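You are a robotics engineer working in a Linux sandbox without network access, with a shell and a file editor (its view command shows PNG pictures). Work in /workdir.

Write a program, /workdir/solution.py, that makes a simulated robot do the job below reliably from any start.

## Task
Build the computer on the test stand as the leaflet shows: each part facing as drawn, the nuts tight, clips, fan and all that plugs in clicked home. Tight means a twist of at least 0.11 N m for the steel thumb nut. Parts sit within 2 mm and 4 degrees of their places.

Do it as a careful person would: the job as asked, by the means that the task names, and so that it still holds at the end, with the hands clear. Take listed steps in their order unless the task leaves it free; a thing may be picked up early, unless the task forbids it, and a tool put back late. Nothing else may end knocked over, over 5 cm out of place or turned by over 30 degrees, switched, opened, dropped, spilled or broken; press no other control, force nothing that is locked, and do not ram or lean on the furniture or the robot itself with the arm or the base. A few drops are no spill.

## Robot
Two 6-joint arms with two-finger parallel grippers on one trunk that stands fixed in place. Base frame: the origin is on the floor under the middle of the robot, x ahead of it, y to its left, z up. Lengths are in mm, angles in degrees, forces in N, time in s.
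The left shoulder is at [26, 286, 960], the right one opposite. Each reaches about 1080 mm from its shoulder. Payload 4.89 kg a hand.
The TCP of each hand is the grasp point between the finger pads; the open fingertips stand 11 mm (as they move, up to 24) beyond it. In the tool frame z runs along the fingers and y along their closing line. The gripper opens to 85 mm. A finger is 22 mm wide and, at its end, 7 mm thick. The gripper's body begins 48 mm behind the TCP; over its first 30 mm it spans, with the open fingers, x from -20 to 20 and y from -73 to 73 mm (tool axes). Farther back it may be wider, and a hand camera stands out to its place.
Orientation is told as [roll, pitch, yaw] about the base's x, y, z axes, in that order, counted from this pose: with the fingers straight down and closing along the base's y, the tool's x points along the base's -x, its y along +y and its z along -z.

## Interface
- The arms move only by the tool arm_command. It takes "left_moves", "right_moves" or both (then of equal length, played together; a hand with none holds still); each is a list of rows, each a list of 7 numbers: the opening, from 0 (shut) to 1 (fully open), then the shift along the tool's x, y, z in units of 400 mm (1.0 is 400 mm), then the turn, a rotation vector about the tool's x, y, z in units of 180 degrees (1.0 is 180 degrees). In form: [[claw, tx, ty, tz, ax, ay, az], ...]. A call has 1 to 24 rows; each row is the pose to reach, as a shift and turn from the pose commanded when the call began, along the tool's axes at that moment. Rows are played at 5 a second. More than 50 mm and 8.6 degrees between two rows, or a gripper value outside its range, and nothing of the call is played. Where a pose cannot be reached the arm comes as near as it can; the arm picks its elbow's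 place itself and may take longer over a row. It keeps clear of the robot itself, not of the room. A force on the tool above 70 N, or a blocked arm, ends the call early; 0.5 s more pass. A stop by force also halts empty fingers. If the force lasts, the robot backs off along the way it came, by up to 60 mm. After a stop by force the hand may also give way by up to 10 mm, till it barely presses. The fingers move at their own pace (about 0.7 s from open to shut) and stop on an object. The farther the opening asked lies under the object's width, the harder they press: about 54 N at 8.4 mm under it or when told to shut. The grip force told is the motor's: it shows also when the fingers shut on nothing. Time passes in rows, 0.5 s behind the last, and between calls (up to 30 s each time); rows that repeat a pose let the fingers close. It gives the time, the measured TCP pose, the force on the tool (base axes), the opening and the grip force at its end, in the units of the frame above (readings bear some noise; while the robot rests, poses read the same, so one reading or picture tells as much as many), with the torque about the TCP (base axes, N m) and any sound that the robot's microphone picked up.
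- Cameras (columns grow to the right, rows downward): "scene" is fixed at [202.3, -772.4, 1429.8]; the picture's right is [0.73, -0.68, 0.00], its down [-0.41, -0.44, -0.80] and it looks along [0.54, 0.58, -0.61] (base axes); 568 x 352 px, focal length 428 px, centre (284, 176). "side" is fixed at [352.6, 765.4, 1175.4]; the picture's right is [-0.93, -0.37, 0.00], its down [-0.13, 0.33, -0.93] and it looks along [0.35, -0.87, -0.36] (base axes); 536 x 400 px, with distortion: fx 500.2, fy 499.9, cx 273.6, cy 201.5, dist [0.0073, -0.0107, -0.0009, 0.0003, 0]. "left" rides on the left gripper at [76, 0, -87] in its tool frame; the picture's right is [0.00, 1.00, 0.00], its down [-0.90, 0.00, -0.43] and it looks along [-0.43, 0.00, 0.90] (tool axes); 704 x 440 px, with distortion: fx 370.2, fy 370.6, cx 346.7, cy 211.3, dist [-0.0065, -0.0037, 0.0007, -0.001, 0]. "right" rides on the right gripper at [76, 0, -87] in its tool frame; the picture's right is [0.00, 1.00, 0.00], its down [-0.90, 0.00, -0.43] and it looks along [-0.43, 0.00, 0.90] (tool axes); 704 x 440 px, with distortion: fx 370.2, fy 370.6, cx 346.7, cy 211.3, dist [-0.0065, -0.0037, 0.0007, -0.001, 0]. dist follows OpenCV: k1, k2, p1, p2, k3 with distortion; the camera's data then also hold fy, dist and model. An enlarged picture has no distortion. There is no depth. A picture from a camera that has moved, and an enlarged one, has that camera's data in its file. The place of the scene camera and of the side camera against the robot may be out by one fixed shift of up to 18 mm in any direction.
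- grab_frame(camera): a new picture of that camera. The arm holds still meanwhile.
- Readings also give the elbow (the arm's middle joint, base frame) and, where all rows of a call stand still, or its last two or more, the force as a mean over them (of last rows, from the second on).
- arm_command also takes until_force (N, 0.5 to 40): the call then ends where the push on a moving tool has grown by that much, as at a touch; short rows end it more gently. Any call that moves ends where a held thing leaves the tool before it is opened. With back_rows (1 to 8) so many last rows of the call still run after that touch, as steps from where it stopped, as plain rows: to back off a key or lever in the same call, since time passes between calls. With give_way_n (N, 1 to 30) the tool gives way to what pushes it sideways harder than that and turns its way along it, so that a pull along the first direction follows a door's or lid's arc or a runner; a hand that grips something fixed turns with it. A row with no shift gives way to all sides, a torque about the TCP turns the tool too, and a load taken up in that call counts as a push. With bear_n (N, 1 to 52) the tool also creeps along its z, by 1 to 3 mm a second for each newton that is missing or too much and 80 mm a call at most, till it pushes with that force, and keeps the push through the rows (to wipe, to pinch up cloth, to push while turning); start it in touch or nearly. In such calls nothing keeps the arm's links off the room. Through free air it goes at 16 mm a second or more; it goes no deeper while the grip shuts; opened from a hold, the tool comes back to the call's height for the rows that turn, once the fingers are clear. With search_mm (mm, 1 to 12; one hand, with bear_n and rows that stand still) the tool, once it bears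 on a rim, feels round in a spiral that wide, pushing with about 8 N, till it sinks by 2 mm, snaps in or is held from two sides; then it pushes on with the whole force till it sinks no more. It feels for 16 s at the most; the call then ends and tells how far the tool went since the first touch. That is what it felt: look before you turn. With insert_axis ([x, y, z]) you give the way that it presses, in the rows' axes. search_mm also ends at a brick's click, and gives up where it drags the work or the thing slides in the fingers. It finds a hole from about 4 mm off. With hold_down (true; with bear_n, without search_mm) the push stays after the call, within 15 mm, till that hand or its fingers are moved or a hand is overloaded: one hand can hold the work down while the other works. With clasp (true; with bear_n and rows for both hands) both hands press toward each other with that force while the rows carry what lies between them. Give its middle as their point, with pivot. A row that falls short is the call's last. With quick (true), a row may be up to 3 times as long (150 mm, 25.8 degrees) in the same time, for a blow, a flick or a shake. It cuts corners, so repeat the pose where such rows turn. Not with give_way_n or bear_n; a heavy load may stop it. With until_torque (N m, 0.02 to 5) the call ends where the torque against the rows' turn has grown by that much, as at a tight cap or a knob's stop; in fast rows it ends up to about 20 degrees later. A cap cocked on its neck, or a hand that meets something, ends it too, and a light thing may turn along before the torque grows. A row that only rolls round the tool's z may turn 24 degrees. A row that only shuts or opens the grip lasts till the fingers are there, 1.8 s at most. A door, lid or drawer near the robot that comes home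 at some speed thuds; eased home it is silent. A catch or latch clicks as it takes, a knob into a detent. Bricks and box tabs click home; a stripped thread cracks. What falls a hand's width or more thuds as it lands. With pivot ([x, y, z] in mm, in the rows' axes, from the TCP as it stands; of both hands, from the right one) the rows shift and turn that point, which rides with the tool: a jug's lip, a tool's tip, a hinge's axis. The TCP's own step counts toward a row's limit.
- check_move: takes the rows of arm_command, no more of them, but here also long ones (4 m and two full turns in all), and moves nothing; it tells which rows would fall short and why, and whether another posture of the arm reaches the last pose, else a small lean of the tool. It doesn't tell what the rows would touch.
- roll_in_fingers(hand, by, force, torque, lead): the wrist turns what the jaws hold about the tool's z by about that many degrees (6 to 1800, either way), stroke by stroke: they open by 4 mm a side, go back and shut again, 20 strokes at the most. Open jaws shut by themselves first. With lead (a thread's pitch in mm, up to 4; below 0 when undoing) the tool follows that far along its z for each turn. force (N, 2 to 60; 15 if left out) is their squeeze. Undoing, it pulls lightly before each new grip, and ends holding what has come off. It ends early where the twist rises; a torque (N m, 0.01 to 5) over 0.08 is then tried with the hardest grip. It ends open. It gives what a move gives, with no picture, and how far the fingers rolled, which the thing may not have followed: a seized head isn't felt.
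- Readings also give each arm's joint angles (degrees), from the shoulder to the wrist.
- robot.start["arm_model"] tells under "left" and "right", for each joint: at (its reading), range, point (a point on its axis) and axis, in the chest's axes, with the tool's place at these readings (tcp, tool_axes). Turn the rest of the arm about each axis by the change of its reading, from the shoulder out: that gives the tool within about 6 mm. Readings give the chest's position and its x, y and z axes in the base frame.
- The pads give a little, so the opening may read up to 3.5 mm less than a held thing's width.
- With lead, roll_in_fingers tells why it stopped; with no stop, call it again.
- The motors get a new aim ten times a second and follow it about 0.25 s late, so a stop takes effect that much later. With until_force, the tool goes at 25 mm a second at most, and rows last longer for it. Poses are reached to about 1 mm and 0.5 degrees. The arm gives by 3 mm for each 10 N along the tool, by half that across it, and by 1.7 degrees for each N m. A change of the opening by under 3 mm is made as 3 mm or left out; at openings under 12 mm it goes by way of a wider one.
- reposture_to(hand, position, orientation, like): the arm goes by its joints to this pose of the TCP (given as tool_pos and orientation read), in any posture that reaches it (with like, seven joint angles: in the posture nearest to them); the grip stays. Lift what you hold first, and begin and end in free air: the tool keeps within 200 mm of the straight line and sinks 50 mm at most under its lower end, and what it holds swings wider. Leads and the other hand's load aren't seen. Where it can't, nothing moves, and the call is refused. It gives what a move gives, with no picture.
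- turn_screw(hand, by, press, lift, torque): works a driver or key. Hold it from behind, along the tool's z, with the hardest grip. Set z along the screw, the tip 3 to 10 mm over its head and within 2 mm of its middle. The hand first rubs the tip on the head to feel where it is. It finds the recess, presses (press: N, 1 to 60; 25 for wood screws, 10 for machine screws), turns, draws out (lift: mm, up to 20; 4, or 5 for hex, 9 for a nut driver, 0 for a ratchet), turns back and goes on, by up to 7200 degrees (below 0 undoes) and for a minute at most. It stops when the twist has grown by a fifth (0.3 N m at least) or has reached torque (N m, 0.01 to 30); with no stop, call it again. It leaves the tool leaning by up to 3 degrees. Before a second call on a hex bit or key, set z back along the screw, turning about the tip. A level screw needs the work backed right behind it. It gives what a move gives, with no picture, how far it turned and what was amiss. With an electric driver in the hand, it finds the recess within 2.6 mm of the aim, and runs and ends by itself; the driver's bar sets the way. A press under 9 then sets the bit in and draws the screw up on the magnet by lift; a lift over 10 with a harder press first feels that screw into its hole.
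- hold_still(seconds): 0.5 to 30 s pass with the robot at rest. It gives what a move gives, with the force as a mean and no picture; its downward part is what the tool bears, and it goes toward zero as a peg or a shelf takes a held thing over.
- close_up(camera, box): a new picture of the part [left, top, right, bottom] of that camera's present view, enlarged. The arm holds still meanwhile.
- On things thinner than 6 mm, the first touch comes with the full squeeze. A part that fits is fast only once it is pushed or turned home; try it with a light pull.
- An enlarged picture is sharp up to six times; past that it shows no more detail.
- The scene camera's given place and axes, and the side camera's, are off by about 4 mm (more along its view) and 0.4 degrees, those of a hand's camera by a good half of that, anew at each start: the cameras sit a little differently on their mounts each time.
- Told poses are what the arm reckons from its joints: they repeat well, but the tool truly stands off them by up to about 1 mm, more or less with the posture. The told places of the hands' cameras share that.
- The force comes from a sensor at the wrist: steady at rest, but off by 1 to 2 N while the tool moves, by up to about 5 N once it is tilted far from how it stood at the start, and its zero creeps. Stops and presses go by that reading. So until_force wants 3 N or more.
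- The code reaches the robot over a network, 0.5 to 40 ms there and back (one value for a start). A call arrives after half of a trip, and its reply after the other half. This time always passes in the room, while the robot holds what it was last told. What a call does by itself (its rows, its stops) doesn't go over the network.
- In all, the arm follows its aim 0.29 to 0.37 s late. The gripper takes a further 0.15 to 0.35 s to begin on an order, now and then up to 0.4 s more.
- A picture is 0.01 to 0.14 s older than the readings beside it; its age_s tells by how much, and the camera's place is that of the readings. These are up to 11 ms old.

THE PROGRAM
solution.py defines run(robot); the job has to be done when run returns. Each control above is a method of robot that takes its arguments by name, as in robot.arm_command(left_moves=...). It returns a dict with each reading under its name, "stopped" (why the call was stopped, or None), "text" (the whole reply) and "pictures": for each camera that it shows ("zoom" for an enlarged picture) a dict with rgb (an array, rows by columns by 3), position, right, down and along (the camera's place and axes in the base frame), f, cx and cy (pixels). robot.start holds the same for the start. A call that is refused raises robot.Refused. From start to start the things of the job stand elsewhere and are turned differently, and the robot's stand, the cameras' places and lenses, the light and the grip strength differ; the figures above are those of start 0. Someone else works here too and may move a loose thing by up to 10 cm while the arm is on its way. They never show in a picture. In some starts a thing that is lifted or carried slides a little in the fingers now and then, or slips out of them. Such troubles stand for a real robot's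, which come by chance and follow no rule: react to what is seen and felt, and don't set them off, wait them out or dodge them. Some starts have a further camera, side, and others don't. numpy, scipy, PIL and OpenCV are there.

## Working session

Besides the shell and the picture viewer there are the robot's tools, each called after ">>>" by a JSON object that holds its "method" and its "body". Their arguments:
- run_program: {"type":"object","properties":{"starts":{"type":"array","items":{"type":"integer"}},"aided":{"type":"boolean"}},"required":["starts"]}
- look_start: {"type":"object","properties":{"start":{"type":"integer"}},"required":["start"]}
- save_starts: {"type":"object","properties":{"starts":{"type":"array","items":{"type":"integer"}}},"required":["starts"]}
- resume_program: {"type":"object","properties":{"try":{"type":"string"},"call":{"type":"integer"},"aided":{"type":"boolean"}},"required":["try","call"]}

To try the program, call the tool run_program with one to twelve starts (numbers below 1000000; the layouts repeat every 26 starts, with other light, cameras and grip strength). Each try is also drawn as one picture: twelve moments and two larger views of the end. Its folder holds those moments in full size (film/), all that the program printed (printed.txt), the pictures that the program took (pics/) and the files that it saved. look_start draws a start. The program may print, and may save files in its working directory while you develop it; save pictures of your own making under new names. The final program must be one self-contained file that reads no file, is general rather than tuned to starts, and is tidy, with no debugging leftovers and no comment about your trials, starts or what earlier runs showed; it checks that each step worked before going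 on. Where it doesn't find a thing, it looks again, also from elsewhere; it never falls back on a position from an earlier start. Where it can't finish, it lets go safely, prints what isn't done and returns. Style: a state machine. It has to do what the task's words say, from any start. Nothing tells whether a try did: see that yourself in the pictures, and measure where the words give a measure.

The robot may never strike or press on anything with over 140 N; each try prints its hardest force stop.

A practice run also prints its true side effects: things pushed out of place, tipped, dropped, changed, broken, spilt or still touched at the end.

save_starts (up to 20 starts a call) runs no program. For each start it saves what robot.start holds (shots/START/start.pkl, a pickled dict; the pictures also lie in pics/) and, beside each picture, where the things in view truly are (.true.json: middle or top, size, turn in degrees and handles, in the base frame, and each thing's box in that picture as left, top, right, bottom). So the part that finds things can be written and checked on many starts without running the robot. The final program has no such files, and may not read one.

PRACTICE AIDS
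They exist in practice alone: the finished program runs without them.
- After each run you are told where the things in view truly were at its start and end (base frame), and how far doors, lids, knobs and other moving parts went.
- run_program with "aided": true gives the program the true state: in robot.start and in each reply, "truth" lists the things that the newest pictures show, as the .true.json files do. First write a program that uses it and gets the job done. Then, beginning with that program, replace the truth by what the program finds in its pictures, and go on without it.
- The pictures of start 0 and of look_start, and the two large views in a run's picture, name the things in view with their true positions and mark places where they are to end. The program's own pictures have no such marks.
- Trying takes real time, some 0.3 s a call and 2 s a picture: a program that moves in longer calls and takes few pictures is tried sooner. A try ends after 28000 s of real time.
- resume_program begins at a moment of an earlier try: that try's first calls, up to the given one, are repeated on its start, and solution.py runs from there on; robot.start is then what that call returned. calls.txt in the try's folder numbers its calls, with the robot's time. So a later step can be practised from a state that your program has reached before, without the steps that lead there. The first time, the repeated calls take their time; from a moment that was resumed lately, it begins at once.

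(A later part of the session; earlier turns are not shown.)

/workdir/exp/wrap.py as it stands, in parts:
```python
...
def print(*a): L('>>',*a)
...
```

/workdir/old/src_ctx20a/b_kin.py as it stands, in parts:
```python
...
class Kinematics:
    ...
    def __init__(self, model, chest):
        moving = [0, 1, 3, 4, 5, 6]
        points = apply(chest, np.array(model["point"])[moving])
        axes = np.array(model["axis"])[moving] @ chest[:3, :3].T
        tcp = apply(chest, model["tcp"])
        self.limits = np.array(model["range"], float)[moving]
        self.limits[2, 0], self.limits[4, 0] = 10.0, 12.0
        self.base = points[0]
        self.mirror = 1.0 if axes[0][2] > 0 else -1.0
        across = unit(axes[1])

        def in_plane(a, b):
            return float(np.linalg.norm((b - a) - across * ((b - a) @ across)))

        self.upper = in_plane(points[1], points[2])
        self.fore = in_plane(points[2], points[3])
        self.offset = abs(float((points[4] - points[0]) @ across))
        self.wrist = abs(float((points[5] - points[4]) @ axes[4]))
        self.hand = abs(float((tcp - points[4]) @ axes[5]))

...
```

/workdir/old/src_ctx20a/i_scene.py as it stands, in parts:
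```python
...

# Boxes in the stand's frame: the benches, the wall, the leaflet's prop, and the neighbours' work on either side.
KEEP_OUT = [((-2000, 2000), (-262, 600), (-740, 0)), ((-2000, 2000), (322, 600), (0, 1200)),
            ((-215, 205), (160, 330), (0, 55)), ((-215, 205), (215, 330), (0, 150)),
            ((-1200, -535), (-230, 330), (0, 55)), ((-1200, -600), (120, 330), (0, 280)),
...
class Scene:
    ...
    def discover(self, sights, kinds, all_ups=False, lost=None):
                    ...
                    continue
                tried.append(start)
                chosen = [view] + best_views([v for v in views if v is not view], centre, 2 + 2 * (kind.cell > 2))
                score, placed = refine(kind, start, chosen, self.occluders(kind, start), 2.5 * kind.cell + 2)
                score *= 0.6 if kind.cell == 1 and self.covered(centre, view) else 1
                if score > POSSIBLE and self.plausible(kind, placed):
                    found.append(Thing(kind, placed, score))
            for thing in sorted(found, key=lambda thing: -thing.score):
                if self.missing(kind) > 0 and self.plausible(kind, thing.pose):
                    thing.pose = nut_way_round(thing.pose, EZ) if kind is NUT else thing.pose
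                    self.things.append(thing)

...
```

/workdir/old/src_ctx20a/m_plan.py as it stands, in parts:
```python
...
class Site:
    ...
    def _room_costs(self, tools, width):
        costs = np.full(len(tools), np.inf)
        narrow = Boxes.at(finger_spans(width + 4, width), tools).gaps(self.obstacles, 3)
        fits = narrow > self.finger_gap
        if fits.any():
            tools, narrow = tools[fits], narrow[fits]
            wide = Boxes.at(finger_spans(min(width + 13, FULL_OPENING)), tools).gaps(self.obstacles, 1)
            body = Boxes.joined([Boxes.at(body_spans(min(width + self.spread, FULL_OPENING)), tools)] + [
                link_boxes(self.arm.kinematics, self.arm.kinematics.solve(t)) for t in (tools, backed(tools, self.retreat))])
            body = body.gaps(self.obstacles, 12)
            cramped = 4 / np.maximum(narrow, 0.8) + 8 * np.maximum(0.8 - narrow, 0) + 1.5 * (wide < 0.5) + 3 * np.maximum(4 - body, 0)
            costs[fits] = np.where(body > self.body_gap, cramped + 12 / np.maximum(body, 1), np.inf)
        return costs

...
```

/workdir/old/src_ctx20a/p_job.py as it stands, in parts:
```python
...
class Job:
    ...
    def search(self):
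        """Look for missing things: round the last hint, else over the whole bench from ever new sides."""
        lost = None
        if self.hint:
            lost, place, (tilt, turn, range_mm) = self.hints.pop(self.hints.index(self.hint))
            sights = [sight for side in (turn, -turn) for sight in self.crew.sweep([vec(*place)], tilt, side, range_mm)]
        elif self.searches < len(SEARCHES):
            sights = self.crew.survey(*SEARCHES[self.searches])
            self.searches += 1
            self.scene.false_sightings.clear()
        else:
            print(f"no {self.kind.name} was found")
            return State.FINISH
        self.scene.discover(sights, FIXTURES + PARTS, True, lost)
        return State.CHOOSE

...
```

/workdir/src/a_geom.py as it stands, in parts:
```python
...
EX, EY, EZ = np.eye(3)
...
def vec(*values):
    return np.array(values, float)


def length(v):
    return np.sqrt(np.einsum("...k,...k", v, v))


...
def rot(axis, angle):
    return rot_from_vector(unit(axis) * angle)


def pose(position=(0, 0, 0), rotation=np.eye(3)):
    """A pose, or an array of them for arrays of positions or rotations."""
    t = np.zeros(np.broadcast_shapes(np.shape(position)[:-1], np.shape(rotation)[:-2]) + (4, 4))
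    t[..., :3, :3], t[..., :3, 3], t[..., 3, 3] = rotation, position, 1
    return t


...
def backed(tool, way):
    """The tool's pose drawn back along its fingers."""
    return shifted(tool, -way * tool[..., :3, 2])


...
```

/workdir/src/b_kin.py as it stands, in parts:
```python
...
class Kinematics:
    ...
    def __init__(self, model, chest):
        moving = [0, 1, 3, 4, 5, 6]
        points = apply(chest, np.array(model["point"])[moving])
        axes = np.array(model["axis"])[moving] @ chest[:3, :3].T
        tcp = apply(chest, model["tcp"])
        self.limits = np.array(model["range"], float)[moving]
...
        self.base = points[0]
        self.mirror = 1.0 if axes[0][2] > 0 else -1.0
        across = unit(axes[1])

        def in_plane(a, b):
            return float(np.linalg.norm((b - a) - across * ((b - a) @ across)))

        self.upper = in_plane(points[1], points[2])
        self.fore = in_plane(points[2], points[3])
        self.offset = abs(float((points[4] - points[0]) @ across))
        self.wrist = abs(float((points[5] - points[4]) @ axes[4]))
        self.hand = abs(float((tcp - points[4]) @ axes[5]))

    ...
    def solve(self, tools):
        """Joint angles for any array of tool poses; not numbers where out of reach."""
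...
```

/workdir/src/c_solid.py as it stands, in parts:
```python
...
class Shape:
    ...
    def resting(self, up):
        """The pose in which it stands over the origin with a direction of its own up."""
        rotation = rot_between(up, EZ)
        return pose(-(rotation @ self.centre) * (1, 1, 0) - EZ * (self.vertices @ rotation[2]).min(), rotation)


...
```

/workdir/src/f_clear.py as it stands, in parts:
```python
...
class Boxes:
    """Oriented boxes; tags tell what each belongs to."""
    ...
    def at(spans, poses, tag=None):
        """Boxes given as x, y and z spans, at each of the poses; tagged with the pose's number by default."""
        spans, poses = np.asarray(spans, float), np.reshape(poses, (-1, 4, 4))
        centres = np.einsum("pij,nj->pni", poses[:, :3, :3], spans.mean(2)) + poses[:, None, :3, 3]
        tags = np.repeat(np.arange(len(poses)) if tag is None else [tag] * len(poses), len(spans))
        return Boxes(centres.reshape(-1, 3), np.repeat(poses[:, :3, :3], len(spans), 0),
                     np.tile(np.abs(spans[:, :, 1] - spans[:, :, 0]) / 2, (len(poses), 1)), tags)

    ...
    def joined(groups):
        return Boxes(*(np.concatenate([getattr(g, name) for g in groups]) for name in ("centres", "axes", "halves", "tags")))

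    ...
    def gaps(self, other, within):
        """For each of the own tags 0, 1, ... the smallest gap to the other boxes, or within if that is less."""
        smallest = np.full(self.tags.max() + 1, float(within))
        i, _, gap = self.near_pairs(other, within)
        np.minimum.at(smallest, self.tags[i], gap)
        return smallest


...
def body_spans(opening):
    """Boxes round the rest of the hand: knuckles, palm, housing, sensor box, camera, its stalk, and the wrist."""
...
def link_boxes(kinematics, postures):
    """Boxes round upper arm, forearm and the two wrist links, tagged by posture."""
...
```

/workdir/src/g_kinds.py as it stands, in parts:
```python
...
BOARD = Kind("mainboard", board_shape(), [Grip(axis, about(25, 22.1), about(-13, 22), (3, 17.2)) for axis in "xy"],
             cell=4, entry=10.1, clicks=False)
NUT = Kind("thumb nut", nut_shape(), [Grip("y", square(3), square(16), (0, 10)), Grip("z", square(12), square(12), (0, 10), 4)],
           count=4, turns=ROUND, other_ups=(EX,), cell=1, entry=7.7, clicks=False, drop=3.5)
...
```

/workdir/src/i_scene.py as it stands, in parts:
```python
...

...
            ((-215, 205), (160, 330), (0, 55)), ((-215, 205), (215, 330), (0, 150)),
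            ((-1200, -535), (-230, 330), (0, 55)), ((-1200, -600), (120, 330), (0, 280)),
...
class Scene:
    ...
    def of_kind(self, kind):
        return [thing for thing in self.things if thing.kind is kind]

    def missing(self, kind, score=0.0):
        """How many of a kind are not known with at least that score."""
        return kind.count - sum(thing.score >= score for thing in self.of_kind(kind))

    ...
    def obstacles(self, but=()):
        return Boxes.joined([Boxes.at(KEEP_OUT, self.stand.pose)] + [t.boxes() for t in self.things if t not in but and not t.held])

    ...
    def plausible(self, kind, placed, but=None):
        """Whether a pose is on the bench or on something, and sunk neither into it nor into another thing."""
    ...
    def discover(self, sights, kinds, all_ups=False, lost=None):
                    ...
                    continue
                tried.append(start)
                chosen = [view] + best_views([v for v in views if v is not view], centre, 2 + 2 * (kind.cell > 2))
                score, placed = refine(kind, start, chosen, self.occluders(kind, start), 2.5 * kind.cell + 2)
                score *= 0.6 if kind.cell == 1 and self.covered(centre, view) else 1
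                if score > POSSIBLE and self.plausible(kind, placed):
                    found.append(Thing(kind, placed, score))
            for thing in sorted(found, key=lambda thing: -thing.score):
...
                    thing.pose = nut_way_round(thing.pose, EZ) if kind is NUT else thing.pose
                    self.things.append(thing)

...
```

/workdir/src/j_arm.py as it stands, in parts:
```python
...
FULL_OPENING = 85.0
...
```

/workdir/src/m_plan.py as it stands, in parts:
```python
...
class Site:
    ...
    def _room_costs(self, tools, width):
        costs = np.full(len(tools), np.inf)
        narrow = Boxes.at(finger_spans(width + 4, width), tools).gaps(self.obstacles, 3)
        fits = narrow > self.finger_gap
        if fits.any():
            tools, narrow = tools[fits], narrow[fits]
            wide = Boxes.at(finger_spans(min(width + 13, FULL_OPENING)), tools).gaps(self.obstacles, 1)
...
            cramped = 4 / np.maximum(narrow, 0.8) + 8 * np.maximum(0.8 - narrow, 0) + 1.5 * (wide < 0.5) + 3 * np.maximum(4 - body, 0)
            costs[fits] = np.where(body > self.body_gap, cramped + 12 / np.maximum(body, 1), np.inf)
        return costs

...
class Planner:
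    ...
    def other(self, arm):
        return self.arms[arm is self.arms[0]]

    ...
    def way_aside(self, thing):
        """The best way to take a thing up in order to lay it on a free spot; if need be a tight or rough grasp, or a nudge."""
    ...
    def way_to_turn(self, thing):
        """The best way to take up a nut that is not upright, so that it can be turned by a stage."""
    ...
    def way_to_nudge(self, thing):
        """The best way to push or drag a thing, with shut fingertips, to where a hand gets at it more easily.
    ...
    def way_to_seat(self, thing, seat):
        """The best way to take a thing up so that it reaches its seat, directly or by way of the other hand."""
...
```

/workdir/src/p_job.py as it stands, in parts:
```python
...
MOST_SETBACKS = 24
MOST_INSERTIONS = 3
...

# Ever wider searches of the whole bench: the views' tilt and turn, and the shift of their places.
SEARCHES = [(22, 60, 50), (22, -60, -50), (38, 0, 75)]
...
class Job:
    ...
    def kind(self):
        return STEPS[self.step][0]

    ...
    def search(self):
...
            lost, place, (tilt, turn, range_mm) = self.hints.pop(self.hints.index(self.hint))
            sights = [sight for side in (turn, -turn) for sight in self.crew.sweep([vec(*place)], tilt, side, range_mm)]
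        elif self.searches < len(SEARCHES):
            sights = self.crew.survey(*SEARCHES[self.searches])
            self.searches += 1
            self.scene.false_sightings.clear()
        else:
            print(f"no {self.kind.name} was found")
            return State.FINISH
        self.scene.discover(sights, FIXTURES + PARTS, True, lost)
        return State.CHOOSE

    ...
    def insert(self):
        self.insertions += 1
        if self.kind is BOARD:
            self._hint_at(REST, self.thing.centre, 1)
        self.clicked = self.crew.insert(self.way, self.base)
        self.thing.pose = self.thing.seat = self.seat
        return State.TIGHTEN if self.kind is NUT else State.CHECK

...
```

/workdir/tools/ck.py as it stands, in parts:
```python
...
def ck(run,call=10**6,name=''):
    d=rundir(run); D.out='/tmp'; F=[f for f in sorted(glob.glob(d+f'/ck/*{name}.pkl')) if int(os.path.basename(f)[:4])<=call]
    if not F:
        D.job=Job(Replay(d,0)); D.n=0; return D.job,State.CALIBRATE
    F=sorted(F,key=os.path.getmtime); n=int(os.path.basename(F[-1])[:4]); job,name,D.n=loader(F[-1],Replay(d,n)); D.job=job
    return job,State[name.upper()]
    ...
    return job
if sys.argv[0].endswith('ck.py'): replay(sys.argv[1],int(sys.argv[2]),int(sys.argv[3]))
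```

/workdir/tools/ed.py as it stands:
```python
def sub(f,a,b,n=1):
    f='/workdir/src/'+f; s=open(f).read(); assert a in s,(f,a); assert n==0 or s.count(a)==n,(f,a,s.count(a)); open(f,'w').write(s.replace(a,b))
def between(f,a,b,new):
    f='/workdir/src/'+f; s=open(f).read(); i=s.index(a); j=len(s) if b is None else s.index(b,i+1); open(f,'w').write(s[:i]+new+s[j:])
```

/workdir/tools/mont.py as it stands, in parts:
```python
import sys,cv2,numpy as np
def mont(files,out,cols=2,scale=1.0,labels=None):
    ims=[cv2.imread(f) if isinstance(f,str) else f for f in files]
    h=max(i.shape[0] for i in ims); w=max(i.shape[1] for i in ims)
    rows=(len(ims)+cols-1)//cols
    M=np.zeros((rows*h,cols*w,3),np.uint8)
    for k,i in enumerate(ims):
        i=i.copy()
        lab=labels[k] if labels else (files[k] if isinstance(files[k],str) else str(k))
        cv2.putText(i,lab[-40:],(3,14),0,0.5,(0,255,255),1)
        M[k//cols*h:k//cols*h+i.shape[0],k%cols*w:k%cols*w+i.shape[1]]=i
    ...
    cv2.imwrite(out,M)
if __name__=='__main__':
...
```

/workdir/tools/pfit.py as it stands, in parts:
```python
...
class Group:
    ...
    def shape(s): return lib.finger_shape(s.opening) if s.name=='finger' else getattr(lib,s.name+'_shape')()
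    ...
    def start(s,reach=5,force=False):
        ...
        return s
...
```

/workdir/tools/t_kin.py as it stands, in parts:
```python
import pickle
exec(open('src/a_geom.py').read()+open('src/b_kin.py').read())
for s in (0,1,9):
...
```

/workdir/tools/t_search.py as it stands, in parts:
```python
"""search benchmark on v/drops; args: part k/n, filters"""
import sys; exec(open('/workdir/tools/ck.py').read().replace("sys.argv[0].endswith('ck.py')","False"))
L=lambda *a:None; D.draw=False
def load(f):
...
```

```bash
cd /workdir; cp -r src old/src_ctx20a; python - <<'E'
import sys
sys.path.insert(0,'tools')
from ed import *
sub('i_scene.py','''# Boxes in the stand's frame: the benches, the wall, the leaflet's prop, and the neighbours' work on either side.
KEEP_OUT = [((-2000, 2000), (-262, 600), (-740, 0)), ((-2000, 2000), (322, 600), (0, 1200)),
''','''# Boxes in the stand's frame: the benches, the walls, the leaflet's prop, the side table and the neighbours' work on either side.
KEEP_OUT = [((-2000, 2000), (-262, 600), (-740, 0)), ((-2000, 2000), (322, 600), (0, 1200)), ((1165, 1400), (-1500, 600), (0, 1200)),
            ((470, 1170), (-1500, -262), (-740, 0)), ((670, 900), (-800, -500), (0, 80)),
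''')
sub('b_kin.py','''        self.limits[2, 0], self.limits[4, 0] = 10.0, 12.0
''','''        self.limits[2, 0], self.limits[4] = 10.0, (12.0, 143.0)
''')
sub('m_plan.py','''            body = Boxes.joined([Boxes.at(body_spans(min(width + self.spread, FULL_OPENING)), tools)] + [
                link_boxes(self.arm.kinematics, self.arm.kinematics.solve(t)) for t in (tools, backed(tools, self.retreat))])
            body = body.gaps(self.obstacles, 12)
''','''            hand, kinematics = body_spans(min(width + self.spread, FULL_OPENING)), self.arm.kinematics
            body = Boxes.joined([boxes for t in (tools, backed(tools, self.retreat))
                                 for boxes in (Boxes.at(hand, t), link_boxes(kinematics, kinematics.solve(t)))]).gaps(self.obstacles, 12)
''')
sub('i_scene.py','''                if self.missing(kind) > 0 and self.plausible(kind, thing.pose):
''','''                twin = any(other.loose and length((other.centre - thing.centre)[:2]) < apart for other in self.of_kind(kind))
                if self.missing(kind) > 0 and not twin and self.plausible(kind, thing.pose):
''')
sub('p_job.py','''        """Look for missing things: round the last hint, else over the whole bench from ever new sides."""
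        lost = None
        if self.hint:
''','''        """Look for missing things round the last hint; with none, or after false finds, over the whole bench from ever new sides."""
        lost, misled = None, len(self.scene.false_sightings) >= MOST_FALSE_FINDS and self.searches < len(SEARCHES)
        if self.hint and not misled:
''')
sub('p_job.py','''MOST_INSERTIONS = 3
''','''MOST_INSERTIONS = 3
MOST_FALSE_FINDS = 3
''')
E
cat src/f_clear.py; cat tools/t_plan2.py | head -60; grep -n "range" start0/pics/000_left.json | head
```

```text
# ----------------------------------------------------------------------------
# Keeping clear: oriented boxes and the gaps between them.
# ----------------------------------------------------------------------------

class Boxes:
    """Oriented boxes; tags tell what each belongs to."""

    def __init__(self, centres, axes, halves, tags):
        self.centres, self.axes, self.halves, self.tags = centres, axes, halves, tags
        self.extents = np.einsum("nij,nj->ni", np.abs(axes), halves)

    @staticmethod
    def at(spans, poses, tag=None):
        """Boxes given as x, y and z spans, at each of the poses; tagged with the pose's number by default."""
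        spans, poses = np.asarray(spans, float), np.reshape(poses, (-1, 4, 4))
        centres = np.einsum("pij,nj->pni", poses[:, :3, :3], spans.mean(2)) + poses[:, None, :3, 3]
        tags = np.repeat(np.arange(len(poses)) if tag is None else [tag] * len(poses), len(spans))
        return Boxes(centres.reshape(-1, 3), np.repeat(poses[:, :3, :3], len(spans), 0),
                     np.tile(np.abs(spans[:, :, 1] - spans[:, :, 0]) / 2, (len(poses), 1)), tags)

    @staticmethod
    def joined(groups):
        return Boxes(*(np.concatenate([getattr(g, name) for g in groups]) for name in ("centres", "axes", "halves", "tags")))

    def near_pairs(self, other, within):
        """The pairs that may be nearer than within: own indices, the other's, and their gaps (below 0 in overlap)."""
        low, high = self.centres - self.extents - within, self.centres + self.extents + within
        other_low, other_high = other.centres - other.extents, other.centres + other.extents
        around = np.flatnonzero(np.all((other_high > low.min(0)) & (other_low < high.max(0)), axis=1))
        near = np.ones((len(low), len(around)), bool)
        for k in range(3):
            near &= (other_high[around, k] > low[:, k, None]) & (other_low[around, k] < high[:, k, None])
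        i, j = np.nonzero(near)
        j = around[j]
        turn = self.axes[i].transpose(0, 2, 1) @ other.axes[j]
        shift = np.einsum("pki,pk->pi", self.axes[i], other.centres[j] - self.centres[i])
        a, b, size = self.halves[i], other.halves[j], np.abs(turn)
        on_own = np.abs(shift) - a - np.einsum("pij,pj->pi", size, b)
        on_other = np.abs(np.einsum("pij,pi->pj", turn, shift)) - b - np.einsum("pij,pi->pj", size, a)
        one, two = [1, 2, 0], [2, 0, 1]
        on_edges = (np.abs(shift[:, two, None] * turn[:, one] - shift[:, one, None] * turn[:, two])
                    - a[:, one, None] * size[:, two] - a[:, two, None] * size[:, one]
                    - b[:, None, one] * size[:, :, two] - b[:, None, two] * size[:, :, one])
        sine = np.sqrt(np.maximum(1 - turn ** 2, 0))
        on_edges = np.where(sine > 0.02, on_edges / np.maximum(sine, 0.02), -1e9).reshape(-1, 9)
        return i, j, np.hstack([on_own, on_other, on_edges]).max(1)

    def gaps(self, other, within):
        """For each of the own tags 0, 1, ... the smallest gap to the other boxes, or within if that is less."""
        smallest = np.full(self.tags.max() + 1, float(within))
        i, _, gap = self.near_pairs(other, within)
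        np.minimum.at(smallest, self.tags[i], gap)
        return smallest


def finger_spans(opening, squeezed=None):
    """Boxes round the fingers in the tool's frame; with squeezed, round all they sweep on shutting that far."""
    inner = (opening if squeezed is None else squeezed) / 2
    face, tip = opening / 2, fingertip_reach(2 * inner)
    spans = []
    for sign in (-1, 1):
        spans += [((-11, 11), (sign * inner, sign * (face + 7)), (tip - 39, tip)),
                  ((-7.5, 7.5), (sign * (inner + 6), sign * (face + 13.2)), (tip - 41, tip - 6.3))]
    return spans


def body_spans(opening):
    """Boxes round the rest of the hand: knuckles, palm, housing, sensor box, camera, its stalk, and the wrist."""
    tip, knuckle, link = fingertip_reach(opening), 47 + 0.36 * opening, 66 + 0.13 * opening
    spans = [((-16, 16), (sign * opening / 2, sign * knuckle), (tip - 58, tip - 39)) for sign in (-1, 1)]
    return spans + [((-21, 21), (-link, link), (-96, tip - 58)), ((-38, 38), (-42, 42), (-165, -96)),
                    ((-57, -30), (-20, 20), (-122, -82)), ((60, 102), (-16, 16), (-117, -82)),
                    ((37, 70), (-8, 8), (-128, -100)), ((-41, 41), (-41, 41), (-295, -165))]


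def link_boxes(kinematics, postures):
    """Boxes round upper arm, forearm and the two wrist links, tagged by posture."""
    elbow, first, second, third, inward = kinematics.chain(postures)[1]
    starts = np.concatenate([kinematics.base + 138 * inward, elbow, first, second])
    ends = np.concatenate([elbow + 138 * inward, first, second, third])
    radii = np.repeat([65.0, 52.0, 46.0, 46.0], len(postures))
    return Boxes((starts + ends) / 2, frame_zy(ends - starts, np.concatenate([inward, inward, third - second, inward])),
                 np.column_stack([radii, radii, length(ends - starts) / 2 + radii + 8]), np.tile(np.arange(len(postures)), 4))
from t_plan import *
def aside(pl,w,o):
    o.pose=pl.way_down(w.arm,w.grasp,w.tool@w.grasp.hold).tool@w.grasp.hold if w.grasp else shifted(o.pose,w.shift)
def deliver(pl,sc,t,seat,out):
    """follows the job's logic with ideal motions"""
    for n in range(5):
        o=sc.lying_on(t)
        if o:
            w=pl.way_aside(o); out.append(f'[cover {o.kind.name[:4]} {txt(w)}]')
            if w: aside(pl,w,o)
        w=pl.way_to_turn(t) or pl.way_to_seat(t,seat) or pl.way_aside(t)
        if not w:
            o=sc.nearest_loose(t); w=o and pl.way_aside(o); out.append(f'NONE at{np.round(sc.local(t.centre))}up{np.round(t.pose[2,:3],1)} near {o and o.kind.name[:4]} {txt(w)}')
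            if not w: return False
            aside(pl,w,o); continue
        if not w.grasp: out.append(txt(w)); aside(pl,w,t); continue
        out.append(txt(w)+'R'*(not w.grasp.exact)); arm,g=w.arm,w.grasp; t.pose=w.tool@g.hold; t.held=True
        for k in range(4):
            arm.grasp=g; w=pl.way_on(arm,seat); arm.grasp=None
            if w is None: out.append('STUCK'); return False
            if w.arm is not arm: out.append('over '+txt(w)); arm,g=w.arm,w.grasp; continue
            break
        t.held=False; t.pose=w.tool@g.hold
        if w.seats: out.append('in '+txt(w)); return True
        t.pose=shifted(t.pose,EZ*0); out.append(f'down {txt(w)}{np.round(sc.local(t.centre))}')
    return False
if __name__=='__main__':
  for s in map(int,sys.argv[1:]):
    sc=scene_of(s); B=sc.stand.pose; sc.things=[t for t in sc.things if not t.loose or not(abs(sc.local(t.centre)[0])<205 and sc.local(t.centre)[1]>112)]
    arms=arms_of(s); pl=Planner(sc,arms); res=[]; t0=time.process_time()
    for t in sc.loose_in(Boxes.at([((-128,128),(-108,108),(0,100))],B),sc.of_kind(BOARD)[0]):
        w=pl.way_aside(t)
        if w: aside(pl,w,t)
        if not w or not w.grasp or not w.grasp.exact: res.append(f'aside {t.kind.name[:4]} {txt(w)}')
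    board=B@STEPS[0][1]
    for kind,seat in [(BOARD,np.eye(4))]+STEPS[1:]:
        C=[t for t in sc.of_kind(kind) if t.loose]
        if not C: continue
        t=C[0]; out=[]; t1=time.process_time(); ok=deliver(pl,sc,t,board@seat,out); t.held=False
        t.pose=board@seat; t.seat=seat
        if kind is NUT:
            x=min(((round(c),a.name[0],st,round(float(angle_between(T[:3,2],-EZ)))) for a in arms for c,T,st in [pl.strokes(a,t)] if c<999),default=None)
            if x is None or x[2]<45: out.append(f'R strokes {x}')
        dt=time.process_time()-t1; x=' '.join(out)
        if not ok or 'R' in x or x.count('over')>1 or (x.count('down')>(kind in(CLIP,BEEPER))) or dt>12: res.append(f'{kind.name[:4]}{"" if ok else " FAIL"} ({dt:.0f}s): '+x)
    print(s,f'{time.process_time()-t0:.0f}s',' | '.join(res),flush=True)
```

```bash
cd /workdir; export OMP_NUM_THREADS=1; ls runs/055_start94/ck | head -60 | tr '\n' ' '; grep -n "BOARD_HOLES" src/*.py | head -3; python - <<'E'
import pickle
s=pickle.load(open('/workdir/runs/055_start94/start.pkl','rb'))
print(s['arm_model']['left']['range'])
E
ls runs/054_start94/film; ls runs/054_start94/pics | tail -5
```

```text
0081_choose.pkl 0081_locate.pkl 0092_carry.pkl 0098_choose.pkl 0098_locate.pkl 0108_carry.pkl 0113_choose.pkl 0113_locate.pkl 0125_carry.pkl 0140_choose.pkl 0146_choose.pkl 0146_locate.pkl 0159_carry.pkl 0176_tighten.pkl 0206_choose.pkl 0206_locate.pkl 0218_carry.pkl 0237_tighten.pkl 0404_choose.pkl 0404_locate.pkl 0416_carry.pkl 0430_tighten.pkl 0458_choose.pkl 0458_locate.pkl 0471_carry.pkl 0485_tighten.pkl 0546_choose.pkl 0546_locate.pkl 0560_carry.pkl 0574_choose.pkl 0574_locate.pkl 0584_carry.pkl 0602_choose.pkl 0602_locate.pkl 0612_carry.pkl 0628_choose.pkl 0628_locate.pkl 0642_carry.pkl 0647_choose.pkl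 0647_locate.pkl 0661_carry.pkl 0677_choose.pkl 0677_locate.pkl 0689_carry.pkl 0712_choose.pkl 0712_locate.pkl 0723_carry.pkl 0740_choose.pkl 0740_locate.pkl 0750_carry.pkl 0784_choose.pkl 0784_locate.pkl 0794_carry.pkl 0830_choose.pkl 0830_locate.pkl 0840_carry.pkl 0859_choose.pkl 0859_locate.pkl 0872_carry.pkl 0882_carry.pkl src/d_models.py:37:BOARD_HOLES = list(itertools.product((-103.0, 103.0), (-83.0, 83.0)))
src/d_models.py:72:    for hole in BOARD_HOLES:
src/d_models.py:98:    for hole in BOARD_HOLES:
[[-170.0, 170.0], [-95.0, 112.0], [0.0, 0.0], [2.0, 164.0], [-66.0, 273.0], [-170.0, 170.0], [-175.0, 175.0]]
00_0s.png
01_79s.png
02_128s.png
03_284s.png
04_565s.png
05_778s.png
06_1073s.png
07_1332s.png
08_1833s.png
09_2506s.png
10_2784s.png
11_3136s.png
811_zoom.png
813_zoom.json
813_zoom.png
825_zoom.json
825_zoom.png
```

```bash
cd /workdir; export OMP_NUM_THREADS=1; cat > /tmp/t1.py <<'E'
exec(open('/workdir/tools/ck.py').read().replace("sys.argv[0].endswith","False and sys.argv[0].endswith"))
import time
job,st=ck('055_start94',458,'choose')
sc=job.scene; pl=job.crew.planner
print(job.step,[(t.kind.name,np.round(t.centre)) for t in sc.things if t.kind is NUT])
nut=[t for t in sc.things if t.kind is NUT and t.loose][0]
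board=sc.of_kind(BOARD)[0]
def txt(w): return 'None' if not w else f"{w.arm.name[0]}{w.cost:.0f}{'N' if not w.grasp else ''}"
for xy in [(932,-12),(930,-17),(929,-10),(935,-3),(930,-225),(947,-35),(947,-205)]:
  for up in (EZ,-EZ,EX,EY):
    for yaw in (0,40):
        att=NUT.shape.resting(up)
        nut.pose=pose(vec(*xy,board.pose[2,3]),rot(EZ,yaw))@att
        nut.failed_grasps=[]
        t0=time.process_time()
        gap=nut.boxes().gaps(sc.obstacles([nut,board]),20)[0]
        a=pl.way_to_turn(nut); b=pl.way_to_seat(nut,job.seat); c=pl.way_aside(nut); d=pl.way_to_nudge(nut)
        print(xy,up,yaw,f'gap {gap:.1f}',txt(a),txt(b),txt(c),txt(d),d and np.round(d.shift),f'{time.process_time()-t0:.0f}s',flush=True)
E
timeout 560 python /tmp/t1.py
```

```text
4 [('thumb nut', array([643., 191., 744.])), ('thumb nut', array([ 781., -223.,  765.])), ('thumb nut', array([781., -17., 765.])), ('thumb nut', array([947., -17., 765.]))]
[458]   way_to_seat NONE 1.0s
[458]   way_to_nudge NONE 0.4s
[458]   way_aside NONE 1.0s
[458]   way_to_nudge NONE 0.4s
(932, -12) [0. 0. 1.] 0 gap -0.8 None None None None None 3s
[458]   way_to_seat NONE 0.6s
[458]   way_to_nudge NONE 2.2s
[458]   way_aside NONE 2.8s
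[458]   way_to_nudge NONE 2.3s
(932, -12) [0. 0. 1.] 40 gap -4.1 None None None None None 6s
[458]   way_to_seat NONE 0.5s
[458]   way_to_nudge NONE 0.4s
[458]   way_aside NONE 1.1s
[458]   way_to_nudge NONE 0.4s
(932, -12) [-0. -0. -1.] 0 gap -0.8 None None None None None 3s
[458]   way_to_seat NONE 0.5s
[458]   way_to_nudge NONE 2.3s
[458]   way_aside NONE 3.0s
[458]   way_to_nudge NONE 2.3s
(932, -12) [-0. -0. -1.] 40 gap -4.1 None None None None None 7s
[458]   way_to_seat NONE 0.6s
[458]   way_to_nudge NONE 1.0s
[458]   way_aside NONE 2.8s
[458]   way_to_nudge NONE 1.0s
(932, -12) [1. 0. 0.] 0 gap 1.6 None None None None None 5s
[458]   way_to_seat NONE 0.8s
[458]   way_to_nudge r63/t44 shift [  0. -16.   0.] 0.8s
[458]   way_aside r63/t44 shift [  0. -16.   0.] 2.2s
[458]   way_to_nudge r63/t44 shift [  0. -16.   0.] 0.8s
(932, -12) [1. 0. 0.] 40 gap -1.8 None None r63N r63N [  0. -16.   0.] 5s
[458]   way_to_seat NONE 0.7s
[458]   way_to_nudge NONE 1.1s
[458]   way_aside NONE 3.1s
[458]   way_to_nudge NONE 1.1s
(932, -12) [0. 1. 0.] 0 gap -0.8 None None None None None 6s
[458]   way_to_seat NONE 0.6s
[458]   way_to_nudge NONE 4.8s
[458]   way_aside NONE 6.4s
[458]   way_to_nudge NONE 4.8s
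(932, -12) [0. 1. 0.] 40 gap -2.2 None None None None None 13s
[458]   way_to_seat NONE 0.7s
[458]   way_to_nudge NONE 1.2s
[458]   way_aside NONE 1.8s
[458]   way_to_nudge NONE 1.2s
(930, -17) [0. 0. 1.] 0 gap 1.2 None None None None None 4s
[458]   way_to_seat NONE 0.7s
[458]   way_to_nudge NONE 3.6s
[458]   way_aside NONE 4.2s
[458]   way_to_nudge NONE 3.7s
(930, -17) [0. 0. 1.] 40 gap -2.1 None None None None None 9s
[458]   way_to_seat NONE 0.5s
[458]   way_to_nudge NONE 1.2s
[458]   way_aside NONE 1.9s
[458]   way_to_nudge NONE 1.2s
(930, -17) [-0. -0. -1.] 0 gap 1.2 None None None None None 5s
[458]   way_to_seat NONE 0.5s
[458]   way_to_nudge NONE 3.6s
[458]   way_aside NONE 4.2s
[458]   way_to_nudge NONE 3.7s
(930, -17) [-0. -0. -1.] 40 gap -2.1 None None None None None 9s
[458]   way_to_seat NONE 0.7s
[458]   way_to_nudge NONE 0.0s
[458]   way_aside NONE 1.9s
[458]   way_to_nudge NONE 0.0s
(930, -17) [1. 0. 0.] 0 gap 4.1 None None None None None 3s
[458]   way_to_seat NONE 0.7s
[458]   way_to_nudge l31/t24 shift [  0. -54.   0.] 4.2s
[458]   way_aside l31/t24 shift [  0. -54.   0.] 5.7s
[458]   way_to_nudge l31/t24 shift [  0. -54.   0.] 4.2s
(930, -17) [1. 0. 0.] 40 gap 0.2 None None l31N l31N [  0. -54.   0.] 12s
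[458]   way_to_seat NONE 0.6s
[458]   way_to_nudge NONE 7.4s
[458]   way_aside NONE 9.5s
[458]   way_to_nudge NONE 7.4s
(930, -17) [0. 1. 0.] 0 gap 1.2 None None None None None 18s
[458]   way_to_seat NONE 0.6s
[458]   way_to_nudge r29/t44 shift [34.  82.2  0. ] 8.2s
[458]   way_aside r29/t44 shift [34.  82.2  0. ] 9.8s
[458]   way_to_nudge r29/t44 shift [34.  82.2  0. ] 8.4s
(930, -17) [0. 1. 0.] 40 gap -0.2 None None r29N r29N [34. 82.  0.] 20s
[458]   way_to_seat NONE 0.8s
[458]   way_to_nudge NONE 1.6s
[458]   way_aside NONE 2.2s
[458]   way_to_nudge NONE 1.6s
(929, -10) [0. 0. 1.] 0 gap -0.4 None None None None None 5s
[458]   way_to_seat NONE 0.7s
[458]   way_to_nudge NONE 5.4s
[458]   way_aside NONE 6.0s
[458]   way_to_nudge NONE 5.4s
(929, -10) [0. 0. 1.] 40 gap -3.7 None None None None None 12s
[458]   way_to_seat NONE 0.5s
[458]   way_to_nudge NONE 1.6s
[458]   way_aside NONE 2.3s
[458]   way_to_nudge NONE 1.6s
(929, -10) [-0. -0. -1.] 0 gap -0.4 None None None None None 5s
[458]   way_to_seat NONE 0.5s
[458]   way_to_nudge NONE 5.5s
[458]   way_aside NONE 6.1s
[458]   way_to_nudge NONE 5.5s
(929, -10) [-0. -0. -1.] 40 gap -3.7 None None None None None 13s
[458]   way_to_seat NONE 0.7s
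[458]   way_to_nudge NONE 2.0s
[458]   way_aside NONE 3.8s
[458]   way_to_nudge NONE 2.0s
(929, -10) [1. 0. 0.] 0 gap -0.4 None None None None None 7s
[458]   way_to_seat NONE 0.7s
[458]   way_to_nudge NONE 1.6s
[458]   way_aside NONE 3.1s
[458]   way_to_nudge NONE 1.6s
(929, -10) [1. 0. 0.] 40 gap -1.7 None None None None None 6s
[458]   way_to_seat NONE 0.6s
[458]   way_to_nudge NONE 8.4s
[458]   way_aside NONE 10.5s
[458]   way_to_nudge NONE 8.3s
(929, -10) [0. 1. 0.] 0 gap 2.2 None None None None None 20s
[458]   way_to_seat NONE 0.7s
[458]   way_to_nudge NONE 9.8s
[458]   way_aside NONE 11.6s
[458]   way_to_nudge NONE 9.9s
(929, -10) [0. 1. 0.] 40 gap -1.4 None None None None None 23s
[458]   way_to_seat NONE 0.8s
[458]   way_to_nudge NONE 9.1s
[458]   way_aside NONE 9.8s
[458]   way_to_nudge NONE 9.2s
(935, -3) [0. 0. 1.] 0 gap -6.1 None None None None None 20s
[458]   way_to_seat NONE 0.8s
[458]   way_to_nudge NONE 6.4s
[458]   way_aside NONE 7.0s
[458]   way_to_nudge NONE 6.0s
(935, -3) [0. 0. 1.] 40 gap -6.3 None None None None None 14s
[458]   way_to_seat NONE 0.5s
[458]   way_to_nudge NONE 8.7s
[458]   way_aside NONE 9.3s
[458]   way_to_nudge NONE 8.8s
(935, -3) [-0. -0. -1.] 0 gap -6.1 None None None None None 20s
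[458]   way_to_seat NONE 0.5s
[458]   way_to_nudge NONE 6.2s
[458]   way_aside NONE 6.8s
[458]   way_to_nudge NONE 6.2s
(935, -3) [-0. -0. -1.] 40 gap -6.3 None None None None None 15s
[458]   way_to_seat NONE 0.8s
[458]   way_to_nudge NONE 11.1s
[458]   way_aside r29/t20/w20R in part [27.5 -0.9  8.2][ 140.   -64.6 -142.9] 13.1s
[458]   way_to_nudge NONE 10.9s
(935, -3) [1. 0. 0.] 0 gap -3.1 None None r29 None None 26s
[458]   way_to_seat NONE 0.7s
[458]   way_aside l22/t36/w16 in part [-17.   0. -15.][ 0. 70.  0.] 0.7s
[458]   way_to_nudge l49/t44 shift [-14.8  -6.1  -0. ] 19.1s
(935, -3) [1. 0. 0.] 40 gap -6.3 None None l22 l49N [-15.  -6.  -0.] 21s
[458]   way_to_seat NONE 0.7s
[458]   way_aside r21/t20/w10 in part [22.6 14.4  5. ][-90.  -0. 140.] 2.0s
[458]   way_to_nudge l45/t44 shift [-14.8  -6.1  -0. ] 22.4s
(935, -3) [0. 1. 0.] 0 gap -4.4 None None r21 l45N [-15.  -6.  -0.] 26s
[458]   way_to_seat NONE 0.6s
[458]   way_to_nudge NONE 7.7s
[458]   way_aside NONE 9.5s
[458]   way_to_nudge NONE 7.6s
(935, -3) [0. 1. 0.] 40 gap -3.4 None None None None None 19s
[458]   way_to_seat r12/t0/w16 in part [-0.   0.  27.1][180.   0. 180.] 0.6s
[458]   way_aside r9/t0/w16 in part [-0.   0.  27.1][180.   0.   0.] 0.2s
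[458]   way_to_nudge r15/t0 shift [-11.1 -26.8  -0. ] 4.3s
(930, -225) [0. 0. 1.] 0 gap 4.2 None r12 r9 r15N [-11. -27.  -0.] 5s
[458]   way_to_seat r12/t0/w16 in part [-0.   0.  27.1][180.   0.   0.] 0.7s
[458]   way_aside r9/t0/w16 in part [-0.   0.  27.1][180.   0.   0.] 0.2s
[458]   way_to_nudge r15/t0 shift [  0. -29.   0.] 4.6s
(930, -225) [0. 0. 1.] 40 gap 2.4 None r12 r9 r15N [  0. -29.   0.] 5s
[458]   way_to_turn r20/t50/w16 in part [ 13.3   0.  -16.6][  0.  50. 180.] 1.0s
[458]   way_to_seat NONE 0.5s
[458]   way_aside r9/t0/w16 in part [  0.    0.  -17.1][0. 0. 0.] 0.2s
[458]   way_to_nudge r15/t0 shift [-11.1 -26.8  -0. ] 4.2s
(930, -225) [-0. -0. -1.] 0 gap 4.2 r20 None r9 r15N [-11. -27.  -0.] 6s
[458]   way_to_turn r20/t50/w16 in part [ 13.3   0.  -16.6][  0.  50. 180.] 1.0s
[458]   way_to_seat NONE 0.5s
[458]   way_aside r9/t0/w16 in part [  0.    0.  -17.1][  0.   0. 180.] 0.2s
[458]   way_to_nudge r15/t0 shift [  0. -29.   0.] 4.3s
(930, -225) [-0. -0. -1.] 40 gap 2.4 r20 None r9 r15N [  0. -29.   0.] 6s
[458]   way_to_turn r13/t20/w16 in part [21.1  0.  10. ][180. -70. 180.] 0.7s
[458]   way_to_seat r24/t30/w16 in part [-20.3  -0.   19.6][180. -60.   0.] 0.8s
[458]   way_aside r8/t0/w16 in part [-20.   0.   5.][180. -90.   0.] 0.2s
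[458]   way_to_nudge r15/t0 shift [-14.8  -6.1  -0. ] 9.1s
(930, -225) [1. 0. 0.] 0 gap 7.2 r13 r24 r8 r15N [-15.  -6.  -0.] 11s
[458]   way_to_turn r13/t20/w16 in part [21.5  0.  12.8][180. -70. 180.] 0.9s
[458]   way_to_seat r24/t30/w16 in part [-20.3  -0.   19.6][180. -60.   0.] 0.7s
[458]   way_aside r8/t0/w16 in part [-18.6   0.    7.5][-0. 90.  0.] 0.3s
[458]   way_to_nudge r15/t0 shift [-11.3 -11.3  -0. ] 8.9s
(930, -225) [1. 0. 0.] 40 gap 3.3 r13 r24 r8 r15N [-11. -11.  -0.] 11s
[458]   way_to_turn r20/t40/w16 in part [17.9  0.  23.3][180. -50. 180.] 0.9s
[458]   way_to_seat r24/t40/w16 in part [17.9  0.  23.3][180. -50. 180.] 0.8s
[458]   way_aside r10/t0/w10 in part [ -9.7 -16.9   5. ][-90.  -0. -30.] 0.3s
[458]   way_to_nudge r15/t0 shift [-11.3 -11.3  -0. ] 7.8s
(930, -225) [0. 1. 0.] 0 gap 4.2 r20 r24 r10 r15N [-11. -11.  -0.] 10s
[458]   way_to_turn r21/t41/w16 in part [21.5  0.  17.4][180.  60.   0.] 1.0s
[458]   way_to_seat r28/t41/w16 in part [-19.9  -0.   22.3][180. -60.   0.] 0.7s
[458]   way_aside r10/t0/w10 in part [-15.6 -11.9   5. ][ 90.   0. 120.] 0.3s
[458]   way_to_nudge r15/t12 shift [11.3 11.3  0. ] 9.4s
(930, -225) [0. 1. 0.] 40 gap 2.9 r21 r28 r10 r15N [11. 11.  0.] 11s
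[458]   way_to_seat NONE 0.8s
[458]   way_to_nudge r18/t24 shift [ 26.8 -11.1   0. ] 1.1s
[458]   way_aside r18/t24 shift [ 26.8 -11.1   0. ] 1.8s
[458]   way_to_nudge r18/t24 shift [ 26.8 -11.1   0. ] 1.1s
(947, -35) [0. 0. 1.] 0 gap 1.6 None None r18N r18N [ 27. -11.   0.] 4s
[458]   way_to_seat NONE 0.8s
[458]   way_to_nudge r18/t24 shift [29.  0.  0.] 2.3s
[458]   way_aside r18/t24 shift [29.  0.  0.] 2.9s
[458]   way_to_nudge r18/t24 shift [29.  0.  0.] 2.3s
(947, -35) [0. 0. 1.] 40 gap -1.6 None None r18N r18N [29.  0.  0.] 6s
[458]   way_to_seat NONE 0.5s
[458]   way_to_nudge r18/t24 shift [ 26.8 -11.1   0. ] 1.1s
[458]   way_aside r18/t24 shift [ 26.8 -11.1   0. ] 1.8s
[458]   way_to_nudge r18/t24 shift [ 26.8 -11.1   0. ] 1.1s
(947, -35) [-0. -0. -1.] 0 gap 1.6 None None r18N r18N [ 27. -11.   0.] 4s
[458]   way_to_seat NONE 0.5s
[458]   way_to_nudge r18/t24 shift [29.  0.  0.] 2.3s
[458]   way_aside r18/t24 shift [29.  0.  0.] 2.9s
[458]   way_to_nudge r18/t24 shift [29.  0.  0.] 2.2s
(947, -35) [-0. -0. -1.] 40 gap -1.6 None None r18N r18N [29.  0.  0.] 7s
[458]   way_to_turn r28/t40/w10 in part [29.2 -0.1  5. ][  90.    0. -100.] 1.0s
[458]   way_to_seat NONE 0.8s
[458]   way_aside r19/t40/w10 in part [ 14.5 -25.3   5. ][  90.    0. -160.] 0.7s
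[458]   way_to_nudge r18/t24 shift [ 26.8 -11.1   0. ] 1.6s
(947, -35) [1. 0. 0.] 0 gap 1.6 r28 None r19 r18N [ 27. -11.   0.] 4s
[458]   way_to_turn l32/t30/w10 in part [26.4  0.2  5. ][ 90.   0. -60.] 0.9s
[458]   way_to_seat NONE 0.7s
[458]   way_aside l16/t30/w10 in part [ 11.9 -21.9   5. ][  90.    0. -120.] 0.7s
[458]   way_to_nudge r19/t24 shift [ 26.8 -11.1   0. ] 4.1s
(947, -35) [1. 0. 0.] 40 gap 0.3 l32 None l16 r19N [ 27. -11.   0.] 6s
[458]   way_to_seat NONE 0.7s
[458]   way_aside r21/t20/w10 in part [ 22.6 -19.    5. ][-90.   0.  50.] 1.0s
[458]   way_to_nudge r19/t24 shift [ 26.8 -11.1   0. ] 3.3s
(947, -35) [0. 1. 0.] 0 gap 4.6 None None r21 r19N [ 27. -11.   0.] 6s
[458]   way_to_turn r28/t20/w10 in part [28.8  2.   5. ][-90.  -0. 110.] 0.8s
[458]   way_to_seat NONE 0.6s
[458]   way_aside r17/t20/w10 in part [27.5  4.7  5. ][-90.  -0. 110.] 0.8s
[458]   way_to_nudge r20/t24 shift [ 26.8 -11.1   0. ] 3.8s
(947, -35) [0. 1. 0.] 40 gap 0.6 r28 None r17 r20N [ 27. -11.   0.] 6s
[458]   way_to_seat r15/t0/w16 in part [-8.   0.  27.1][180.   0. 180.] 0.8s
[458]   way_aside r12/t0/w16 in part [-0.   0.  25.7][180.   0. 180.] 0.2s
[458]   way_to_nudge r19/t24 shift [29.  0.  0.] 5.3s
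(947, -205) [0. 0. 1.] 0 gap 6.1 None r15 r12 r19N [29.  0.  0.] 6s
[458]   way_to_seat r14/t0/w16 in part [-5.   0.  27.1][180.   0. 180.] 0.7s
[458]   way_aside r11/t0/w16 in part [-5.   0.  27.1][180.   0.   0.] 0.3s
[458]   way_to_nudge r19/t24 shift [-94.7 -94.8  -0. ] 5.4s
(947, -205) [0. 0. 1.] 40 gap 2.8 None r14 r11 r19N [-95. -95.  -0.] 6s
[458]   way_to_turn r21/t20/w16 in part [  8.5  -0.  -18.5][  0.  20. 180.] 1.1s
[458]   way_to_seat NONE 0.5s
[458]   way_aside r12/t0/w16 in part [  0.    0.  -15.7][0. 0. 0.] 0.2s
[458]   way_to_nudge r19/t24 shift [29.  0.  0.] 5.0s
(947, -205) [-0. -0. -1.] 0 gap 6.1 r21 None r12 r19N [29.  0.  0.] 7s
[458]   way_to_turn r23/t20/w16 in part [  8.5  -0.  -18.5][  0.  20. 180.] 1.0s
[458]   way_to_seat NONE 0.5s
[458]   way_aside r11/t0/w16 in part [  5.    0.  -17.1][  0.   0. 180.] 0.3s
[458]   way_to_nudge r19/t24 shift [-94.7 -94.8  -0. ] 5.2s
(947, -205) [-0. -0. -1.] 40 gap 2.8 r23 None r11 r19N [-95. -95.  -0.] 7s
[458]   way_to_turn r25/t20/w10 in part [28.2 -0.1  5. ][ 90.   0. -80.] 1.2s
[458]   way_to_seat NONE 0.6s
[458]   way_aside r12/t10/w10 in part [ 11.9 -20.4   5. ][-90.   0.  50.] 0.5s
[458]   way_to_nudge r16/t12 shift [ 26.8 -11.1   0. ] 6.1s
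(947, -205) [1. 0. 0.] 0 gap 6.1 r25 None r12 r16N [ 27. -11.   0.] 8s
[458]   way_to_turn r28/t10/w10 in part [28.2 -3.1  5. ][ 90.   0. -80.] 0.9s
[458]   way_to_seat NONE 0.8s
[458]   way_aside r15/t10/w10 in part [-9.4 23.6  5. ][ -90.    0. -140.] 0.7s
[458]   way_to_nudge r17/t12 shift [-20.5 -20.5  -0. ] 12.7s
(947, -205) [1. 0. 0.] 40 gap 4.8 r28 None r15 r17N [-20. -21.  -0.] 15s
[458]   way_to_turn r14/t20/w16 in part [21.5  0.  12.8][-180.   70.    0.] 0.8s
[458]   way_to_seat r24/t30/w16 in part [-20.3  -0.   19.6][180. -60.   0.] 0.7s
[458]   way_aside r10/t20/w16 in part [21.5  0.  12.8][180. -70. 180.] 0.3s
[458]   way_to_nudge r17/t12 shift [-38.2 -38.2  -0. ] 5.7s
(947, -205) [0. 1. 0.] 0 gap 9.1 r14 r24 r10 r17N [-38. -38.  -0.] 7s
[458]   way_to_turn r23/t10/w16 in part [23.6  0.   5.9][ -0.  80. 180.] 0.8s
[458]   way_to_seat NONE 0.6s
[458]   way_aside r13/t20/w16 in part [-23.2   0.    5.1][ 0. 70.  0.] 0.6s
[458]   way_to_nudge r17/t12 shift [ -6.1 -14.8  -0. ] 6.3s
(947, -205) [0. 1. 0.] 40 gap 5.1 r23 None r13 r17N [ -6. -15.  -0.] 8s
```

```bash
cd /workdir; ls runs/054_start94/pics | tail -24 | grep png | tr '\n' ' '; python tools/mont.py /tmp/m.png 2 1 $(ls runs/054_start94/pics/*.png | tail -4)
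```

```text
755_zoom.png 757_zoom.png 763_zoom.png 765_zoom.png 790_zoom.png 792_zoom.png 801_zoom.png 803_zoom.png 805_zoom.png 811_zoom.png 813_zoom.png 825_zoom.png 
```

View /tmp/m.png

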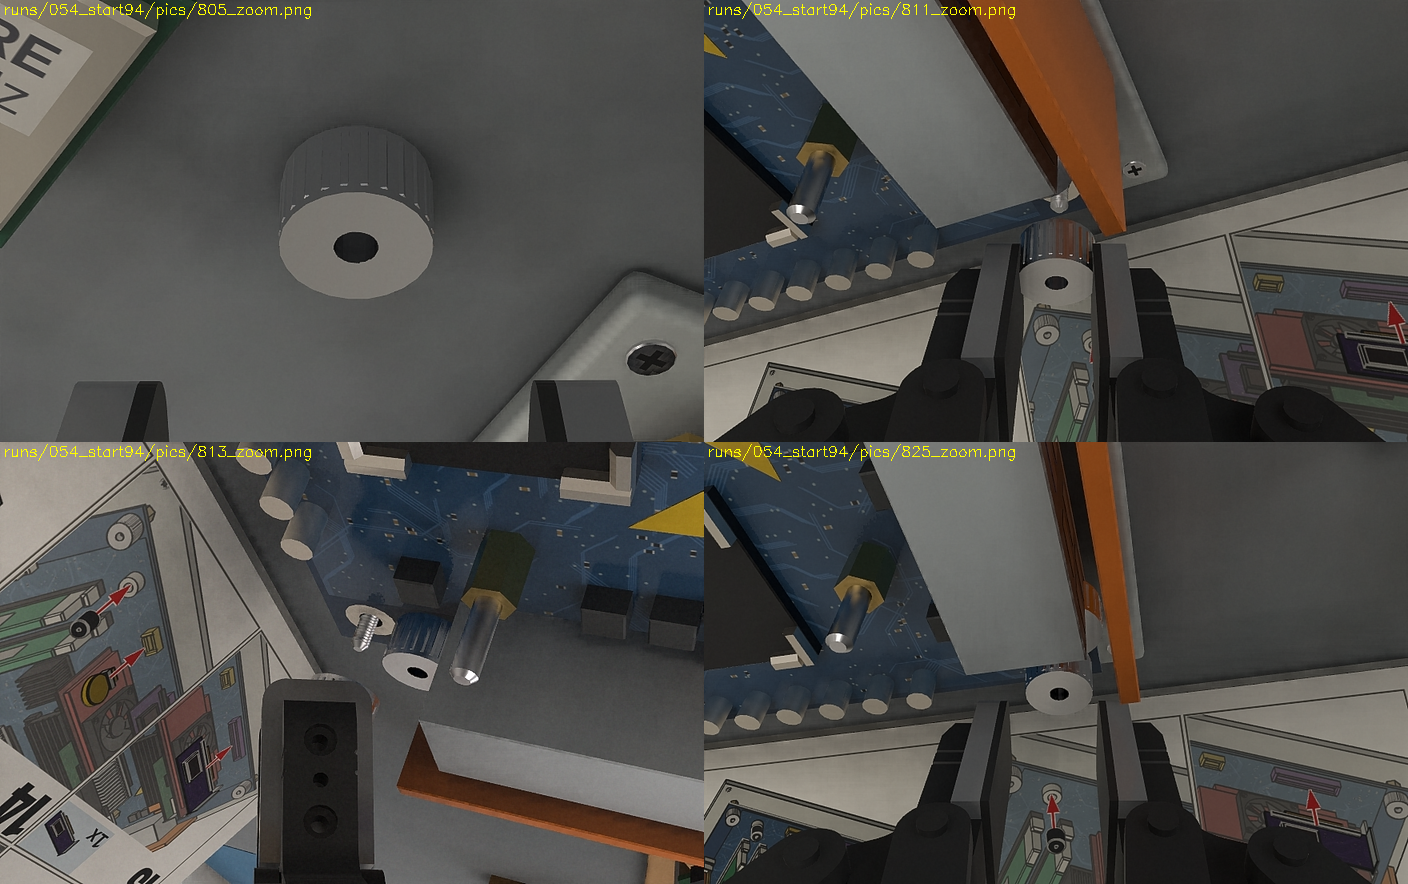

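```bash
cd /workdir; wc -l runs/054_start94/calls.txt; sed -n 1,3p runs/054_start94/calls.txt | cut -c1-200; ls runs/054_start94/pics | grep png | awk -F_ '$1>165 && $1<520' | tr '\n' ' '; grep -c . runs/055_start94/log.txt; grep -h "not on its stud" runs/0[345]*/log.txt runs/054*/printed.txt | wc -l;  grep -l "not on its stud" runs/0[345]*/log.txt runs/054*/printed.txt
```

```text
1245 runs/054_start94/calls.txt
1 2.6 s arm_command
2 5.4 s arm_command
3 7.2 s arm_command
172_zoom.png 176_zoom.png 179_zoom.png 181_zoom.png 183_zoom.png 189_zoom.png 196_zoom.png 198_zoom.png 211_zoom.png 240_zoom.png 244_zoom.png 247_zoom.png 249_zoom.png 255_zoom.png 257_zoom.png 267_zoom.png 474_zoom.png 477_zoom.png 480_zoom.png 483_zoom.png 485_zoom.png 487_zoom.png 491_zoom.png 493_zoom.png 495_zoom.png 497_zoom.png 507_zoom.png 510_zoom.png 513_zoom.png 515_zoom.png 518_zoom.png 636
2
runs/040_start44/log.txt
runs/054_start94/printed.txt
```

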